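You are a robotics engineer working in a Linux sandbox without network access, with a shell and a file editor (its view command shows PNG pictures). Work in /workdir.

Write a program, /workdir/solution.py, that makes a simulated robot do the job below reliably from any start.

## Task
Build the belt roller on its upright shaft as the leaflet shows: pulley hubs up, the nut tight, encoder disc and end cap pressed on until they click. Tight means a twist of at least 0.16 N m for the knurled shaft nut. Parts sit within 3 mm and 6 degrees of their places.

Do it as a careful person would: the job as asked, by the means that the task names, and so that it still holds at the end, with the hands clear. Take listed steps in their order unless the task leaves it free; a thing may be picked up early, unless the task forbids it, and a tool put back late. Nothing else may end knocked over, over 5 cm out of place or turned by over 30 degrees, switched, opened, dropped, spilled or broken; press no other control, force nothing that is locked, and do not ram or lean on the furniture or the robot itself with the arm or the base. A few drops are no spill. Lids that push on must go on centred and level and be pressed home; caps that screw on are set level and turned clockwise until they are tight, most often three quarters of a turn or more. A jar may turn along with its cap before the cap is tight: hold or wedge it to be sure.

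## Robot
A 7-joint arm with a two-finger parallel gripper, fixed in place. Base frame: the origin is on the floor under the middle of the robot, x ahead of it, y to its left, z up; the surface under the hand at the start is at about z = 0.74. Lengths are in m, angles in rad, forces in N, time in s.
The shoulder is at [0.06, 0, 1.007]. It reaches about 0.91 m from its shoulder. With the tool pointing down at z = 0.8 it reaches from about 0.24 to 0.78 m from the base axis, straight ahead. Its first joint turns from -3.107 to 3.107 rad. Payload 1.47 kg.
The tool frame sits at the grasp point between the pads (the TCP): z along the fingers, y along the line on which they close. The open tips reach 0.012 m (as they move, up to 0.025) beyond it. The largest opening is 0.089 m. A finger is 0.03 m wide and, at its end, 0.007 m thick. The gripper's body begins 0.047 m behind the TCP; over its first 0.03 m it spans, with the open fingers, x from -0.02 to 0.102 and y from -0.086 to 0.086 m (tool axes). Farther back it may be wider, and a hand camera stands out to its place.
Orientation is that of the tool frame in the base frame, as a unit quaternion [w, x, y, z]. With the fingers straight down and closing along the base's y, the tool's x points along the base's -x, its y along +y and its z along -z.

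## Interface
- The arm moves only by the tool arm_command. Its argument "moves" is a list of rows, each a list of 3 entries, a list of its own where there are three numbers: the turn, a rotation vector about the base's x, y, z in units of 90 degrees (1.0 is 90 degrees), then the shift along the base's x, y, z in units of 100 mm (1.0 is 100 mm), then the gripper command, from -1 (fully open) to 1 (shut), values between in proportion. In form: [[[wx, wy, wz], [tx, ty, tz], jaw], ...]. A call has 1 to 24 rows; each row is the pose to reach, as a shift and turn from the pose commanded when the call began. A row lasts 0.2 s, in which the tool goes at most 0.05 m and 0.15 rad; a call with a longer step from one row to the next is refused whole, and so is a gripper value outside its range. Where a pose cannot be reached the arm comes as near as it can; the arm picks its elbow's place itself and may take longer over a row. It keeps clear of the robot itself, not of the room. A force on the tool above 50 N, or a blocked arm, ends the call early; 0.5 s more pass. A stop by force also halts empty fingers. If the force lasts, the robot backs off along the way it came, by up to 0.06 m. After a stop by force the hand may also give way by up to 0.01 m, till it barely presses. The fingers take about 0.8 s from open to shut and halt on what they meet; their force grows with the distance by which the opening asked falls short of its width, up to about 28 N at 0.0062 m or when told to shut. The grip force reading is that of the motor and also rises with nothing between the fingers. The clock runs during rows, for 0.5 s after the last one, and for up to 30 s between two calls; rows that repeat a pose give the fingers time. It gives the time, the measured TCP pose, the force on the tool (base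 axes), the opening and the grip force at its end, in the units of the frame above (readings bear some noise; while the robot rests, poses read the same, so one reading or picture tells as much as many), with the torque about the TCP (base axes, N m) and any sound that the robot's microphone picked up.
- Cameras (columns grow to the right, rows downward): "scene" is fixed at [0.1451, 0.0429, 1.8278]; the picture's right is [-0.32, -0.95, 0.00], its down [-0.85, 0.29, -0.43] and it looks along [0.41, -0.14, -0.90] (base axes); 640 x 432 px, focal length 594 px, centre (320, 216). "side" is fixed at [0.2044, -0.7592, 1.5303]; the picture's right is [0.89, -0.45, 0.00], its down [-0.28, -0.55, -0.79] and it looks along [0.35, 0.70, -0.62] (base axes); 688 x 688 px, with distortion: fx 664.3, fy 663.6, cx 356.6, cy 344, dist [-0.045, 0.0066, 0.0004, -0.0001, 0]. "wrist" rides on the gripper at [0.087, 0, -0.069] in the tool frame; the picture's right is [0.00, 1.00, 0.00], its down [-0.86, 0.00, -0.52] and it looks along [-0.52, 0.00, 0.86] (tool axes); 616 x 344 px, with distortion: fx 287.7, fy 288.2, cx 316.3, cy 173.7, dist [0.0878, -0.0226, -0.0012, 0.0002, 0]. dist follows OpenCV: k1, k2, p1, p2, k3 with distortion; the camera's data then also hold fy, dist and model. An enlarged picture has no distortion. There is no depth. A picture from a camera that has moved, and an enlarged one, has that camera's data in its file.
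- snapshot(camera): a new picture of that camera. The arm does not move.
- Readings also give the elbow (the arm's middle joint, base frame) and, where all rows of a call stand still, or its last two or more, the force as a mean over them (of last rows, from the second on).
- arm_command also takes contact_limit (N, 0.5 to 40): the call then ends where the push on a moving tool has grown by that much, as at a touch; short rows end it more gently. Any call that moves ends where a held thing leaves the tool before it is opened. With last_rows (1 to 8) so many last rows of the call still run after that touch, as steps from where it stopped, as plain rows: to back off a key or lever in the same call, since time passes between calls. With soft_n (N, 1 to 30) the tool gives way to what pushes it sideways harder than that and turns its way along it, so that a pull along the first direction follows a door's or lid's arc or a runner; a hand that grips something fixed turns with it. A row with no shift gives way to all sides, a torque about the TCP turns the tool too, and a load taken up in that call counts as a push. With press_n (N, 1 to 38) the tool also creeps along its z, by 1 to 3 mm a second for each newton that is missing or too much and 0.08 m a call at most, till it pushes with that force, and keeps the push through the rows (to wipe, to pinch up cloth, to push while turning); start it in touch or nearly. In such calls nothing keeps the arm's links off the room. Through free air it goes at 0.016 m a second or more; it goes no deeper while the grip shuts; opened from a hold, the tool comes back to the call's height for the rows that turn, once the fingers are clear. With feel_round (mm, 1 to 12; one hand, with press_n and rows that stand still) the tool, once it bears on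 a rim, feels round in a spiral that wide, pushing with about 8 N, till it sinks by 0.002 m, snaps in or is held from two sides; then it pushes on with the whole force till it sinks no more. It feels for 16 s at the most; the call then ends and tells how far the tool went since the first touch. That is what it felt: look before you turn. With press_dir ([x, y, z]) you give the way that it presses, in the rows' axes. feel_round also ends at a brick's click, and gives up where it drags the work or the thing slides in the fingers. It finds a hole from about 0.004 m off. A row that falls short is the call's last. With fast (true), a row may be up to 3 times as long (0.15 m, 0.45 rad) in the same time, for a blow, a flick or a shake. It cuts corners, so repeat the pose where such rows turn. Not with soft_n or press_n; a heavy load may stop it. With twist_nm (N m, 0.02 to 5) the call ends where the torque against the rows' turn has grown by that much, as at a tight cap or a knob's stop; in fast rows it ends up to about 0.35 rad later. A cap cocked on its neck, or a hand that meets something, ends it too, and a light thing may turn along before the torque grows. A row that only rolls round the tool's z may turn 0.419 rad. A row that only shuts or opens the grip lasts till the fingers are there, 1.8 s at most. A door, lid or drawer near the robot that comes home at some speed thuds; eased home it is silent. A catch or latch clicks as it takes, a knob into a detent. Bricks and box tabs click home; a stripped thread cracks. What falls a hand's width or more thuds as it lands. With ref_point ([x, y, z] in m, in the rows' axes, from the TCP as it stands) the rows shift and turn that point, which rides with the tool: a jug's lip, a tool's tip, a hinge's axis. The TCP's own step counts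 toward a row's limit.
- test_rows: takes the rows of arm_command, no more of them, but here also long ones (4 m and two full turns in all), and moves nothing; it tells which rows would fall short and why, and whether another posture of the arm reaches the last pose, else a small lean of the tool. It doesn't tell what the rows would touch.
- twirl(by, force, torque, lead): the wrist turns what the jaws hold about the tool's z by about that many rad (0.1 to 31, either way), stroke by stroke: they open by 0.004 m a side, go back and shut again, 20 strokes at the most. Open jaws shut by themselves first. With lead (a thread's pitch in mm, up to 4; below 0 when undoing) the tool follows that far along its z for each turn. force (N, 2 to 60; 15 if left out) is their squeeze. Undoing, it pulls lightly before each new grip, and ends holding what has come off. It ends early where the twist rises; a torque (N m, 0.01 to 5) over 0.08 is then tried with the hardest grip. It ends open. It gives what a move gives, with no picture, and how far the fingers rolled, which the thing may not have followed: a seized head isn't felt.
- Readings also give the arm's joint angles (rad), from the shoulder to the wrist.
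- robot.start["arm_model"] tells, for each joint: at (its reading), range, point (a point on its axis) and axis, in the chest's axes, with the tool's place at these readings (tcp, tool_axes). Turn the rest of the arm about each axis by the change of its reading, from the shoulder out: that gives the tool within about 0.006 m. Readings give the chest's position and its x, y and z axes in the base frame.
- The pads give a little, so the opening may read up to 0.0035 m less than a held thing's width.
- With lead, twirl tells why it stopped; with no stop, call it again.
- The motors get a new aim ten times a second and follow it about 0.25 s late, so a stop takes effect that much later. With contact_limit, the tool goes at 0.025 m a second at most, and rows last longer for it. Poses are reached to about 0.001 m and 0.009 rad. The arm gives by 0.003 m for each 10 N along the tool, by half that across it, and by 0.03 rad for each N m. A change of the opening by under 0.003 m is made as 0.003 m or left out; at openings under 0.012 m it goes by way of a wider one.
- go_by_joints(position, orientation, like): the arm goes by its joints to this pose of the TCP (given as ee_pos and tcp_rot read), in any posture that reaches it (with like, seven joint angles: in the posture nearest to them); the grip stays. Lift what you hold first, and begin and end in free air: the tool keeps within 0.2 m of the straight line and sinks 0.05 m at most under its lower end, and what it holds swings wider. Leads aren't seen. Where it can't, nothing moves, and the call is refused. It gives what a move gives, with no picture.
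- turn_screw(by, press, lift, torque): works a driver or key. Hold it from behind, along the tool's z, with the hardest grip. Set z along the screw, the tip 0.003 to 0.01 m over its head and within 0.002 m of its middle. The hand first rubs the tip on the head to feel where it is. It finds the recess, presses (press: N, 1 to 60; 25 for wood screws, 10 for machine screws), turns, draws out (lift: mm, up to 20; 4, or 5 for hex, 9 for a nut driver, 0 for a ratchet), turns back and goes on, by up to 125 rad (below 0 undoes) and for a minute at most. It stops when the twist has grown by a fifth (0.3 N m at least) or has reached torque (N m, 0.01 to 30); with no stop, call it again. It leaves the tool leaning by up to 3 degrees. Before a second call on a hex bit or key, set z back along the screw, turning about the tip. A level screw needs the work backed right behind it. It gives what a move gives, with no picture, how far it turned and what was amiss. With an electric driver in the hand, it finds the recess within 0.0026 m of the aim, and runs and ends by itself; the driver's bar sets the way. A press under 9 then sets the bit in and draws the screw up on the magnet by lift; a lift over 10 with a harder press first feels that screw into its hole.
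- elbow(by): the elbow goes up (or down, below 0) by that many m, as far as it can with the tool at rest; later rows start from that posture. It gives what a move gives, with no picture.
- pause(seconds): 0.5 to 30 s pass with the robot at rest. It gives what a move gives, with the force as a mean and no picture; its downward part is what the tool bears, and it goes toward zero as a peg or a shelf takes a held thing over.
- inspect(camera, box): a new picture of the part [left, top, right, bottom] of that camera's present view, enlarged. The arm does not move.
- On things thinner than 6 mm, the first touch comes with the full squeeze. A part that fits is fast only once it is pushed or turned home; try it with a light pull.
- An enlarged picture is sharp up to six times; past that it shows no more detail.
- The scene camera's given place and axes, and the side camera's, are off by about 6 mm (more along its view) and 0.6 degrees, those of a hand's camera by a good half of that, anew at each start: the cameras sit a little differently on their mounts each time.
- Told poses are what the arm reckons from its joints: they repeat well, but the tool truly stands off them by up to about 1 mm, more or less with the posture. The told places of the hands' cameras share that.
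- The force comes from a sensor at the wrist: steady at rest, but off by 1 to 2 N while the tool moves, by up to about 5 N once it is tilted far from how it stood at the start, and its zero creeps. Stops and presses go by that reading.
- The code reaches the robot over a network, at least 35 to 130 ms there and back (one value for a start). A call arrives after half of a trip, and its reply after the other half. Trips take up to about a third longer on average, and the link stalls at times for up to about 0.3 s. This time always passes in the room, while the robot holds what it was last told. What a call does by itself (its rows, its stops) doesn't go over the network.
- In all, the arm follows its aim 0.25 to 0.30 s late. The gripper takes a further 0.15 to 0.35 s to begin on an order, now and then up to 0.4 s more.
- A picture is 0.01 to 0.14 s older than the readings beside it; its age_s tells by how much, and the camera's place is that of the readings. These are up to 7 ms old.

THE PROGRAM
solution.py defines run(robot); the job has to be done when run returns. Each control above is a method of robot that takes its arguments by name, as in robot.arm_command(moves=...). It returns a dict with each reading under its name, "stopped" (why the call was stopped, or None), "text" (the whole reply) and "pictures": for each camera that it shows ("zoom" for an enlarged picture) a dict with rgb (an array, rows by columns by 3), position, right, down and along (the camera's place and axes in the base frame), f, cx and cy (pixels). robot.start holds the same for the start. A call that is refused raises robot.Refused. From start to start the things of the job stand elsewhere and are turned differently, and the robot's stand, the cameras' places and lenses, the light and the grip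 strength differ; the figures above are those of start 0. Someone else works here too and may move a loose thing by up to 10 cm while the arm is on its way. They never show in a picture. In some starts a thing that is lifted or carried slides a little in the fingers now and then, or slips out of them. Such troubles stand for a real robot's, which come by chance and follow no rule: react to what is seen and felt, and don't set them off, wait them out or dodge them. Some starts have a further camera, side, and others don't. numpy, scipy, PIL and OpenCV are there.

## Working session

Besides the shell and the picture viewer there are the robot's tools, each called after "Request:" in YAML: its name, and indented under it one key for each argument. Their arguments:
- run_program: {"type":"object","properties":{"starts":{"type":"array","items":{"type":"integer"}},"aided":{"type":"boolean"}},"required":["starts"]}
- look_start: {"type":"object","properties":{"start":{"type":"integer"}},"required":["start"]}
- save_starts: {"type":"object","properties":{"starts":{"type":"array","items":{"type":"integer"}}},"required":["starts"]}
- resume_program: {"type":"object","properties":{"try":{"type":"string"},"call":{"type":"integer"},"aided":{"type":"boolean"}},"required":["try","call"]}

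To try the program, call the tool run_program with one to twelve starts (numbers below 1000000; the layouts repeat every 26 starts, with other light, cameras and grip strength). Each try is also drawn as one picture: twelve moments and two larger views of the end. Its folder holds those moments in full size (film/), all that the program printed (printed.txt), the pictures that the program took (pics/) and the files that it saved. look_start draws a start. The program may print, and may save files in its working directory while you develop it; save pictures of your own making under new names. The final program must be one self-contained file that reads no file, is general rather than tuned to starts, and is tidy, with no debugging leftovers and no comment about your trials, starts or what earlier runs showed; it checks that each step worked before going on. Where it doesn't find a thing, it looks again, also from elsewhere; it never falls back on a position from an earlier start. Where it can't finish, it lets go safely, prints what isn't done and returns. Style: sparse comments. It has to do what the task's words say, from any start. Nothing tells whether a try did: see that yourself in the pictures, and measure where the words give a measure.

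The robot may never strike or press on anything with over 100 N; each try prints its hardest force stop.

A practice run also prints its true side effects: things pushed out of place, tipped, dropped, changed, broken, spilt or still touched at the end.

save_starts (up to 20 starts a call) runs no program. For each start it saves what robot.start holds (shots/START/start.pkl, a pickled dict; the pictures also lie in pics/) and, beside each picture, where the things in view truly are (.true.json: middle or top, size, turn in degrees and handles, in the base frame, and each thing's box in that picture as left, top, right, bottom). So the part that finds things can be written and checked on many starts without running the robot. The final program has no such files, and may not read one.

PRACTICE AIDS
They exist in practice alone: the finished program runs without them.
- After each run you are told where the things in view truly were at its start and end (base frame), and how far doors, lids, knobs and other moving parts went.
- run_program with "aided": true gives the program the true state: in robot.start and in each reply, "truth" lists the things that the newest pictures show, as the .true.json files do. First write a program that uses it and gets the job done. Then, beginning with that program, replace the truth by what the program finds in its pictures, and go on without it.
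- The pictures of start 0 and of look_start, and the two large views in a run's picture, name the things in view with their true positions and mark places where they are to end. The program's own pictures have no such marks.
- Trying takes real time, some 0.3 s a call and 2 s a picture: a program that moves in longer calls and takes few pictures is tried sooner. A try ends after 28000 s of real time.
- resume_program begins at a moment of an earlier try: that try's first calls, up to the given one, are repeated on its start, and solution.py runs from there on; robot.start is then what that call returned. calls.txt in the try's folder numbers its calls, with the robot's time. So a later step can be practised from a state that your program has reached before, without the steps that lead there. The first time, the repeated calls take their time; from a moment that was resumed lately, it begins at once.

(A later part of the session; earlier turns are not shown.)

```bash
cd /workdir && ls -la . src w && wc -l src/*.py && cat src/a_base.py src/b_arm.py
```

```text
.:
total 40
drwxr-xr-x  8 agent agent 4096 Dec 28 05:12 .
drwxr-xr-x 22 root  root  4096 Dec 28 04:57 ..
drwxr-xr-x  2 agent agent 4096 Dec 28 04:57 pics
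drwxr-xr-x 35 agent agent 4096 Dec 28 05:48 runs
drwxr-xr-x 28 agent agent 4096 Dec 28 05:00 shots
-rw-r--r--  1 agent agent 6405 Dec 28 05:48 solution.py
drwxr-xr-x  2 agent agent 4096 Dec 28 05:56 src
drwxr-xr-x  3 agent agent 4096 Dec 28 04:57 start0
drwxr-xr-x  2 agent agent 4096 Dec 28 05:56 w

src:
total 64
drwxr-xr-x 2 agent agent  4096 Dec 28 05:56 .
drwxr-xr-x 8 agent agent  4096 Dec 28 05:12 ..
-rw-r--r-- 1 agent agent  3805 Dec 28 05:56 a_base.py
-rw-r--r-- 1 agent agent  1990 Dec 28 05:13 b_arm.py
-rw-r--r-- 1 agent agent  9344 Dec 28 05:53 c_vision.py
-rw-r--r-- 1 agent agent  5286 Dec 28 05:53 d_shapes.py
-rw-r--r-- 1 agent agent 10208 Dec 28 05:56 e_bench.py
-rw-r--r-- 1 agent agent 13154 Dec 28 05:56 f_plan.py

w:
total 8856
drwxr-xr-x 2 agent agent    4096 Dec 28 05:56 .
drwxr-xr-x 8 agent agent    4096 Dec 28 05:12 ..
-rw-r--r-- 1 agent agent  289659 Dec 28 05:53 a.png
-rw-r--r-- 1 agent agent 1647329 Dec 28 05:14 b.png
-rw-r--r-- 1 agent agent    1312 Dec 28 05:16 dev.py
-rw-r--r-- 1 agent agent     860 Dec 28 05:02 e1.py
-rw-r--r-- 1 agent agent     776 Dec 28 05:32 e10.py
-rw-r--r-- 1 agent agent    1827 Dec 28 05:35 e11.py
-rw-r--r-- 1 agent agent     886 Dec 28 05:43 e12.py
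-rw-r--r-- 1 agent agent     640 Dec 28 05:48 e13.py
-rw-r--r-- 1 agent agent    1236 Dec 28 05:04 e2.py
-rw-r--r-- 1 agent agent    1256 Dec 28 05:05 e3.py
-rw-r--r-- 1 agent agent     757 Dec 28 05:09 e4.py
-rw-r--r-- 1 agent agent     729 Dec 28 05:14 e5.py
-rw-r--r-- 1 agent agent    2700 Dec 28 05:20 e6.py
-rw-r--r-- 1 agent agent     775 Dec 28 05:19 e7.py
-rw-r--r-- 1 agent agent    2171 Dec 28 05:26 e8.py
-rw-r--r-- 1 agent agent    1926 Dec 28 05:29 e9.py
-rw-r--r-- 1 agent agent    3671 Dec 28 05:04 lib0.py
-rw-r--r-- 1 agent agent 2606064 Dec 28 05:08 m0.png
-rw-r--r-- 1 agent agent 1577262 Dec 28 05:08 m1.png
-rw-r--r-- 1 agent agent 2805496 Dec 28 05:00 m2.png
-rw-r--r-- 1 agent agent     672 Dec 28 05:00 mont.py
-rw-r--r-- 1 agent agent    1141 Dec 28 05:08 ortho.py
-rw-r--r-- 1 agent agent     632 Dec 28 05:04 t1.py
-rw-r--r-- 1 agent agent    1426 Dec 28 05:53 t10.py
-rw-r--r-- 1 agent agent    1789 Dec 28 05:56 t11.py
-rw-r--r-- 1 agent agent    1159 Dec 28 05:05 t2.py
-rw-r--r-- 1 agent agent    1403 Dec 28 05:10 t3.py
-rw-r--r-- 1 agent agent     873 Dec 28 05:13 t4.py
-rw-r--r-- 1 agent agent     995 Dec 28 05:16 t5.py
-rw-r--r-- 1 agent agent    1010 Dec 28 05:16 t6.py
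-rw-r--r-- 1 agent agent     665 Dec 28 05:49 t7.py
-rw-r--r-- 1 agent agent     812 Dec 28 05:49 t8.py
-rw-r--r-- 1 agent agent    2776 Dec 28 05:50 t9.py
-rw-r--r-- 1 agent agent     527 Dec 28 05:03 tile.py
-rw-r--r-- 1 agent agent     867 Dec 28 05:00 truth.py
  103 src/a_base.py
   46 src/b_arm.py
  209 src/c_vision.py
  116 src/d_shapes.py
  193 src/e_bench.py
  240 src/f_plan.py
  907 total
"""Builds the belt roller on its upright shaft, finding everything with the wrist camera."""
import functools
import heapq
import itertools
from dataclasses import dataclass

import cv2
import numpy as np
from scipy import ndimage
from scipy.optimize import least_squares
from scipy.spatial.transform import Rotation

MM = 0.001
UP = np.array([0.0, 0.0, 1.0])
FULL_OPENING = 0.0888


class Trouble(Exception):
    """A step did not work out; it may be tried again."""


def turn(vector):
    return Rotation.from_rotvec(vector).as_matrix()


def turn_between(start, end):
    return Rotation.from_matrix(end @ start.T).as_rotvec()


def unit(v):
    return v / np.linalg.norm(v, axis=-1, keepdims=True)


def heading(angle):
    return np.array([np.cos(angle), np.sin(angle), 0.0])


def degrees_between(a, b):
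    return np.degrees(np.arccos(np.clip(a @ b, -1, 1)))


def frame_on(axis):
    """The rotation that takes z to the axis by the shortest way."""
    hinge = np.cross(UP, axis)
    size = np.linalg.norm(hinge)
    return turn((hinge / size if size > 1e-9 else heading(0)) * np.arctan2(size, axis[2]))


def tool_axes(yaw, lean=0.0):
    """Fingers down, the camera towards yaw; a lean above 0 swings the fingers that way too."""
    return turn(UP * yaw) @ turn([0, -lean, 0]) @ np.diag([1.0, -1.0, -1.0])


def tip_reach(opening):
    """How far the finger tips stand beyond the TCP."""
    return np.interp(opening, [0, 0.016, 0.028, 0.04, 0.055, 0.07, FULL_OPENING],
                     [0.0248, 0.0254, 0.0253, 0.0242, 0.0222, 0.0188, 0.0123])


class Kinematics:
    def __init__(self, start):
        model = start["arm_model"]
        chest, axes = np.array(start["chest position"]), np.array(start["chest axes"])
        self.rest = np.array(model["at"])
        self.low, self.high = np.array(model["range"]).T
        self.points = chest + np.array(model["point"]) @ axes
        self.axes = unit(np.array(model["axis"]) @ axes)
        self.tcp = chest + np.array(model["tcp"]) @ axes
        self.tool = Rotation.from_matrix((np.array(model["tool_axes"]) @ axes).T).as_matrix()
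        self.shoulder = self.points[0]

    def forward(self, q):
        rot, shift, points, axes = np.eye(3), np.zeros(3), [], []
        for point, axis, step in zip(self.points, self.axes, turn(self.axes * (q - self.rest)[:, None])):
            points.append(rot @ point + shift)
            axes.append(rot @ axis)
            rot = rot @ step
            shift = points[-1] - rot @ point
        return rot @ self.tcp + shift, rot @ self.tool, np.array(points), np.array(axes)

    def azimuth(self, p):
        return np.arctan2(p[1] - self.shoulder[1], p[0] - self.shoulder[0])

    def solve(self, p, rot, seed=None):
        """Joint angles with the elbow up and a little bent, or None."""
        if np.linalg.norm(p - 0.247 * rot[:, 2] - self.shoulder) > 0.725:
            return None
        if seed is None:
            az = self.azimuth(p - 0.247 * rot[:, 2])
            roll = np.angle(np.exp(1j * (az - np.pi / 2 - np.arctan2(rot[1, 1], rot[0, 1]))))
            seed = [az, 0.3, 0, 1.7, 0, 1.3, roll]
        q = np.array(seed, float)
        for n in range(50):
            tcp, tool, points, axes = self.forward(q)
            error = np.r_[p - tcp, 0.3 * turn_between(tool, rot)]
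            if n > 7 and np.linalg.norm(error) < 3e-4:
                return q if np.all((q > self.low + 0.12) & (q < self.high - 0.12)) else None
            jac = np.vstack([np.cross(axes, tcp - points).T, 0.3 * axes.T])
            ease = -q * [0, 0, 0.6, 0, 0.3, 0, 0] * (n < 8)
            step = ease + jac.T @ np.linalg.solve(jac @ jac.T + 2e-5 * np.eye(6), error - jac @ ease)
            q += step * min(1, 0.5 / np.abs(step).max())
            q[3] = max(q[3], 0.52)
        return None


class Arm:
    def __init__(self, robot):
        self.robot = robot
        self.model = Kinematics(robot.start)
        self.width = FULL_OPENING
        self.read(robot.start)

    def read(self, reply):
        self.reply = reply
        w, x, y, z = reply["tcp_rot"]
        self.p = np.array(reply["ee_pos"])
        self.rot = Rotation.from_quat([x, y, z, w]).as_matrix()
        self.q = np.array(reply["joint angles"])
        self.opening = reply["opening"]
        self.force = np.array(reply.get("mean force", reply["wrist_force"]))
        return reply

    def rows(self, shift, spin=(0, 0, 0), step=0.04, dwell=0, **options):
        """Shift and turn the tool from where it is. Tells why it was stopped, if it was."""
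        shift, spin = np.array(shift, float), np.array(spin, float)
        count = int(np.ceil(max(np.linalg.norm(shift) / step, np.linalg.norm(spin) / 0.12, 1)))
        shares = np.minimum(np.arange(1, count + dwell + 1) / count, 1)
        jaw = float(np.clip(1 - 2 * self.width / FULL_OPENING, -1, 1))
        done = 0.0
        for first in range(0, len(shares), 24):
            chunk = shares[first:first + 24] - done
            moves = [[(spin * s * 2 / np.pi).tolist(), (shift * s * 10).tolist(), jaw] for s in chunk]
            if self.read(self.robot.arm_command(moves=moves, **options))["stopped"]:
                break
            done += chunk[-1]
        return self.reply["stopped"]

    def move(self, p, rot=None, **options):
        return self.rows(p - self.p, (0, 0, 0) if rot is None else turn_between(self.rot, rot), **options)

    def jaws(self, width):
        self.width = width
        return self.rows((0, 0, 0))

    def swing(self, q):
        p, rot = self.model.forward(q)[:2]
        x, y, z, w = Rotation.from_matrix(rot).as_quat().tolist()
        return self.read(self.robot.go_by_joints(position=p.tolist(), orientation=[w, x, y, z],
                                                 like=q.tolist()))["stopped"]
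```

```bash
cd /workdir && cat src/c_vision.py src/d_shapes.py
```

```text
class Camera:
    """The wrist camera. Its error on the mount is a shift and a turn in its own axes."""

    def __init__(self, arm):
        self.arm = arm
        self.lens = arm.robot.snapshot(camera="wrist")["pictures"]["wrist"]
        self.place = arm.rot.T @ (self.lens["position"] - arm.p)
        self.axes = np.array([self.lens[k] for k in ("right", "down", "along")]) @ arm.rot
        self.error = np.zeros(6)

    def window(self, box):
        reply = self.arm.robot.inspect(camera="wrist", box=[int(b) for b in box])
        return View(reply["pictures"]["zoom"], self)

    def look(self, target, half):
        """An enlarged picture that shows at least half a width around the target."""
        lens, (rows, columns) = self.lens, self.lens["rgb"].shape[:2]
        ray = self.axes @ (self.arm.rot.T @ (target - self.arm.p) - self.place) - self.error[:3]
        flat = ray[:2] / ray[2]
        middle = [lens["cx"], lens["cy"]] + lens["f"] * flat * (1 + lens["dist"][0] * flat @ flat)
        size = np.clip(half * lens["f"] / ray[2], rows / 12, rows / 2 - 1) * np.array([columns / rows, 1])
        middle = np.clip(middle, size, [columns, rows] - size)
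        return self.window(np.r_[middle - size, middle + size])


class View:
    def __init__(self, picture, camera):
        self.rgb, self.camera = picture["rgb"], camera
        self.f, self.middle = picture["f"], np.array([picture["cx"], picture["cy"]]) - 0.5
        self.told_origin = np.array(picture["position"])
        self.told_axes = np.array([picture[k] for k in ("right", "down", "along")])
        self.fields = {}

    def pose(self, error=None):
        error = self.camera.error if error is None else error
        return self.told_origin + error[:3] @ self.told_axes, turn(error[3:]) @ self.told_axes

    @property
    def origin(self):
        return self.pose()[0]

    def project(self, points, error=None):
        origin, axes = self.pose(error)
        rays = (points - origin) @ axes.T
        return self.middle + self.f * rays[..., :2] / np.maximum(rays[..., 2:], 1e-3)

    def on_plane(self, pixel, height):
        origin, axes = self.pose()
        ray = np.r_[(np.array(pixel) - self.middle) / self.f, 1] @ axes
        return origin + ray * (height - origin[2]) / ray[2]

    def scale(self, point):
        return self.f / np.linalg.norm(point - self.origin)

    def shows(self, points, border=0.0):
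        pixels = self.project(points)
        return np.all((pixels >= border) & (pixels <= np.array(self.rgb.shape[1::-1]) - 1 - border), axis=-1)

    def field(self, blur):
        if not self.fields:
            self.fields[0] = edge_field(self.rgb)
        if blur not in self.fields:
            self.fields[blur] = cv2.GaussianBlur(self.fields[0], (0, 0), blur) * np.float32(np.hypot(1, blur / 1.5))
        return self.fields[blur]


def sample(image, pixels):
    return cv2.remap(image, pixels.astype(np.float32), None, cv2.INTER_LINEAR)


def tint(rgb):
    """Red and blue against green, as logarithms, so that shade and exposure drop out."""
    level = np.log(cv2.GaussianBlur(rgb.astype(np.float32), (0, 0), 1) + 4)
    return level[..., ::2] - level[..., 1:2]


def edge_field(rgb):
    """Edge strength (0 to 1, whatever the contrast) times the cosine and sine of twice the edge's angle."""
    image = cv2.GaussianBlur(np.sqrt(rgb.astype(np.float32) + 6), (0, 0), 0.8)
    gx, gy = cv2.Scharr(image, -1, 1, 0) / 32, cv2.Scharr(image, -1, 0, 1) / 32
    xx, xy, yy = (gx * gx).mean(2), (gx * gy).mean(2), (gy * gy).mean(2)
    strength = np.sqrt(xx + yy)
    nearby = cv2.dilate(strength, np.ones((5, 5)))
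    floor = max(3 * np.median(strength), 0.06)
    return np.dstack([xx - yy, 2 * xy]) / (nearby ** 2 + floor ** 2)[..., None]


def ring(radius, height, spacing=0.002):
    angles = np.linspace(0, 2 * np.pi, max(int(2 * np.pi * radius / spacing), 12), endpoint=False)
    c, s = np.cos(angles), np.sin(angles)
    return np.c_[radius * c, radius * s, np.full_like(c, height)], np.c_[-s, c, 0 * c]


def line(a, b, spacing=0.002):
    a, b = np.array(a, float), np.array(b, float)
    count = max(int(np.linalg.norm(b - a) / spacing), 1)
    return a + np.outer((np.arange(count) + 0.5) / count, b - a), np.tile(unit(b - a), (count, 1))


def joined(pieces):
    return tuple(np.concatenate(column) for column in zip(*pieces))


class Turned:
    """A solid of revolution about z, from its section and the circles that show on it (radius, height in mm)."""

    def __init__(self, section, circles, centre):
        self.section = (np.array(section, float) - [0, centre]) * MM
        self.circles = (np.array(circles, float) - [0, centre]) * MM
        self.low = self.section[:, 1].min()
        cells = np.round((self.section - [0, self.low]) * 1e4).astype(np.int32)
        solid = cv2.fillPoly(np.zeros(cells.max(0)[::-1] + 2, np.uint8), [cells], 1)
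        self.solid = cv2.erode(solid, np.ones((5, 5)), borderType=cv2.BORDER_REPLICATE) > 0
        self.solid[:3] = False
        self.rings = joined(ring(r, z) for r, z in self.circles)
        self.walls = [(a[0], a[1], b[1]) for a, b in zip(self.section, self.section[1:])
                      if a[0] == b[0] and b[1] - a[1] > 1.5 * MM]

    def unhidden(self, points, eye):
        steps = points[:, None] + unit(eye - points)[:, None] * np.arange(0.5, 30, 0.8)[:, None] * MM
        row = np.clip(((steps[..., 2] - self.low) * 1e4).astype(int), 0, self.solid.shape[0] - 1)
        column = np.minimum((np.hypot(steps[..., 0], steps[..., 1]) * 1e4).astype(int), self.solid.shape[1] - 1)
        return ~self.solid[row, column].any(1)

    def edges(self, eye):
        pieces = [self.rings]
        for radius, low, high in self.walls:
            aside = np.arccos(min(radius / max(np.hypot(eye[0], eye[1]), 1e-6), 1))
            for sign in (-1, 1):
                foot = radius * heading(np.arctan2(eye[1], eye[0]) + sign * aside)
                pieces.append(line(foot + low * UP, foot + high * UP))
        points, tangents = joined(pieces)
        keep = self.unhidden(points, eye)
        return points[keep], tangents[keep]


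class Drawn:
    """A flat-lying thing whose edges show from above."""

    def __init__(self, pieces):
        self.all_edges = joined(pieces)

    def edges(self, eye):
        return self.all_edges


def corners(x, y, half_x, half_y, height):
    return np.array([[1, 1, 1], [-1, 1, 1], [-1, -1, 1], [1, -1, 1]]) * [half_x, half_y, height] + [x, y, 0]


def sides(outline):
    return [line(a, b, 0.004) for a, b in zip(outline, np.roll(outline, 1, 0))]


def edge_terms(shape, p, rot, view):
    """Pixels of the shape's edges, their doubled angles, and how they move as the shape shifts and turns."""
    origin, axes = view.pose()
    points, tangents = shape.edges(rot.T @ (origin - p))
    arms = points @ rot.T
    rays = (p + arms - origin) @ axes.T
    flat = rays[:, :2] / rays[:, 2:]
    pixels = view.middle + view.f * flat
    by_shift = (axes[:2] - flat[:, :, None] * axes[2]) * (view.f / rays[:, 2])[:, None, None]
    along = np.einsum("nij,nj->ni", by_shift, tangents @ rot.T)
    normals = unit(along[:, ::-1] * [1, -1] + 1e-9)
    doubled = np.c_[normals[:, 0] ** 2 - normals[:, 1] ** 2, 2 * normals[:, 0] * normals[:, 1]]
    motion = np.concatenate([by_shift, np.cross(arms[:, None], by_shift)], axis=2)
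    keep = np.all((pixels > 1) & (pixels < np.array(view.rgb.shape[1::-1]) - 2), axis=1)
    return pixels[keep], doubled[keep], motion[keep], normals[keep]


def edge_score(shape, p, rot, views, blur=0):
    total = count = 0
    for view in views:
        pixels, doubled, _, _ = edge_terms(shape, p, rot, view)
        if len(pixels):
            total += np.sum(sample(view.field(blur), pixels[None])[0] * doubled)
            count += len(pixels)
    return total / max(count, 30)


def fit(shape, p, rot, views, freedom, blurs):
    """Moves a shape onto the edges in the views. Rows of freedom are the largest steps (shift, turn) to try."""
    noise = np.random.default_rng(0)
    for blur in blurs:
        terms = [(view, *edge_terms(shape, p, rot, view)) for view in views]
        terms = [term for term in terms if len(term[1])]
        if not terms:
            break
        across = np.concatenate([np.einsum("ni,nij->nj", term[4], term[3]) for term in terms]) @ freedom.T
        stiffness = across.T @ across / len(across) / max(blur, 0.5) ** 2 + np.eye(len(freedom))
        spread = np.linalg.inv(np.linalg.cholesky(stiffness)) @ freedom
        best = np.zeros(6)
        for size in (0.8, 0.5, 0.25):
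            draws = noise.normal(size=(30, len(freedom))) @ spread * size
            trials = best + np.vstack([np.zeros(6), draws, -draws])
            scores = 0
            for view, pixels, doubled, motion, _ in terms:
                moved = pixels + (trials @ motion.reshape(-1, 6).T).reshape(len(trials), -1, 2)
                scores = scores + sample(view.field(blur), moved).reshape(len(trials), -1) @ doubled.ravel()
            best = np.average(trials[np.argsort(-scores)[:5]], axis=0, weights=[5, 4, 3, 2, 1])
        p, rot = p + best[:3], turn(best[3:]) @ rot
    return p, rot, edge_score(shape, p, rot, views)


def leeway(shifts=(), turns=()):
    return np.array([np.r_[s, 0, 0, 0] for s in shifts] + [np.r_[0, 0, 0, t] for t in turns])


@dataclass(eq=False)
class Kind:
    """A kind of part, with its origin at half height. Bands are the walls that can be gripped: radius, from, to."""
    name: str
    colour: str
    radius: float
    height: float
    shape: Turned
    bands: np.ndarray
    two_faced: bool


def part_kind(name, colour, section, circles, bands, two_faced=False):
    radius, height = np.max(section, axis=0)
    if two_faced:
        circles = circles + [(r, height - z) for r, z in circles]
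    return Kind(name, colour, radius * MM, height * MM, Turned(section, circles, height / 2),
                (np.array(bands) - [0, height / 2, height / 2]) * MM, two_faced)


def sleeve(name, colour, radius, height, circles=()):
    section = [(7.1, 0), (radius - 0.5, 0), (radius, 0.5), (radius, height - 0.5), (radius - 0.5, height),
               (7.1, height), (6.3, height - 0.8), (6.3, 0.8)]
    return part_kind(name, colour, section, [(6.3, 0.8), (radius, 0.5), *circles], [(radius, 0.5, height - 0.5)], True)


BEARING = sleeve("bearing", "red", 14, 8, [(7.1, 0), (8.8, 0), (12.2, 0), (13.5, 0)])
SHORT = sleeve("short spacer", "plain", 9.5, 10)
LONG = sleeve("long spacer", "blue", 10.5, 22)
NUT = sleeve("nut", "yellow", 15, 13)
PULLEY = part_kind(
    "pulley", "plain",
    [(7.1, 0), (16.6, 0), (17, 0.4), (17, 2), (14, 4), (14, 5), (17, 7), (17, 8.6), (16.6, 9), (10.5, 9),
     (10.5, 15.5), (10, 16), (7.1, 16), (6.3, 15.2), (6.3, 0.8)],
    [(6.3, 0.8), (17, 0.4), (17, 2), (17, 8.6), (10.5, 9), (10.5, 15.5), (7.1, 16), (6.3, 15.2)],
    [(17, 0.4, 8.6), (10.5, 9, 15.5)])
DISC = part_kind(
    "encoder disc", "plain",
    [(4.8, 0), (20, 0), (20, 3), (8, 3), (8, 11.5), (7.5, 12), (4.8, 12), (4, 11.2), (4, 0.8)],
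    [(4, 0.8), (20, 0), (20, 3), (8, 3), (8, 11.5), (4, 11.2)], [(20, 0, 3), (8, 3, 11.5)])
CAP = part_kind("end cap", "yellow", [(4, 0), (8, 0), (8, 12.3), (5, 15), (0, 15), (0, 12), (4, 12)],
                [(4, 0), (8, 0), (8, 12.3), (5, 15)], [(8, 0, 12.3)])

ORDER = [BEARING, SHORT, PULLEY, PULLEY, PULLEY, LONG, PULLEY, PULLEY, PULLEY, SHORT, BEARING, NUT, DISC, CAP]
KINDS = list(dict.fromkeys(ORDER))
SHAFT_LENGTH = 0.2247
SHAFT_SEAT = 0.034
SHAFT_TIP = Turned([(0, -60), (6, -60), (6, -25), (4, -23), (4, -0.8), (3.2, 0), (0, 0)], [(3.2, 0), (4, -0.8)], 0)


class Fixture:
    """A slab with studs (x, y, radius, top) and blocks (x, y, half x, half y, top) on it, in mm from the bench."""

    def __init__(self, half, top, studs, blocks=(), label=None):
        self.half, self.top = np.array(half) * MM, top * MM
        self.label = label and corners(*np.array(label) * MM)
        self.solids = [(corners(0, 0, *self.half, self.top), 0.0)]
        self.solids += [(corners(*np.array(block) * MM), 0.0) for block in blocks]
        pieces = [side for outline, _ in self.solids[:2] for side in sides(outline)]
        for x, y, radius, height in np.array(studs) * MM:
            self.solids.append((np.array([[x, y, height]]), radius))
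            points, tangents = ring(radius, height)
            pieces.append((points + [x, y, 0], tangents))
        self.shape = Drawn(pieces)


PLATE = Fixture((40, 60), 10, [(x, y, r, z) for x in (-28, 28) for y in (-48, 48) for r, z in ((6, 11.5), (4.3, 16))],
                [(0, 0, 18, 26, 28), (-21, -17, 4, 5, 24)])
BOARDS = [Fixture((75, half), 8, [(x, y, 5, 14) for x in (-22, 40) for y in (-step, 0, step)],
                  label=(-66, 0, 6, 46, 8)) for half, step in ((100, 64), (95, 60))]


@dataclass(eq=False)
class Thing:
    kind: object
    p: np.ndarray
    rot: np.ndarray
    score: float = 0.0

    @property
    def axis(self):
        return self.rot[:, 2]

    def placed(self, points):
        return self.p + points @ self.rot.T


def poses_of(kind, spot, level):
    """Ways in which a part may rest near a spot: upright, leaning, on its side and upside down."""
    axes = [UP] + [turn(heading(a) * lean) @ UP for lean in (0.35, 0.75) for a in np.arange(8) * np.pi / 4]
    axes += [heading(a) for a in np.arange(6 if kind.two_faced else 12) * np.pi / 6]
    if not kind.two_faced:
        axes += [-axis for axis in axes[:1] + axes[9:17]]
    for axis in axes:
        rot = frame_on(axis)
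        yield Thing(kind, np.r_[spot[:2], level - (kind.shape.rings[0] @ rot[2]).min()], rot)


def refit(part, views, blurs, shift=0.004, rise=0.004, tilt=0.15):
    freedom = leeway(np.diag([shift, shift, rise]), tilt * part.rot.T[:2])
    return Thing(part.kind, *fit(part.kind.shape, part.p, part.rot, views, freedom, blurs))


def recognise(kind, spot, level, views, enough):
    """The best fitting pose of a part near a spot. Upright is taken at once if it scores enough."""
    unit_blur = max(round(views[0].scale(spot) * MM / 1.5), 1)
    coarse, fine = [3 * unit_blur, 2 * unit_blur], [2 * unit_blur, unit_blur, 1, 0, 0]
    upright, *others = poses_of(kind, spot, level)
    best = refit(refit(upright, views, coarse, tilt=0.02), views, fine, tilt=0.04)
    if best.score < enough:
        others = sorted((refit(part, views, coarse) for part in others),
                        key=lambda part: -edge_score(kind.shape, part.p, part.rot, views, unit_blur))
        best = max([best] + [refit(part, views, fine) for part in others[:5]], key=lambda part: part.score)
    return best
```

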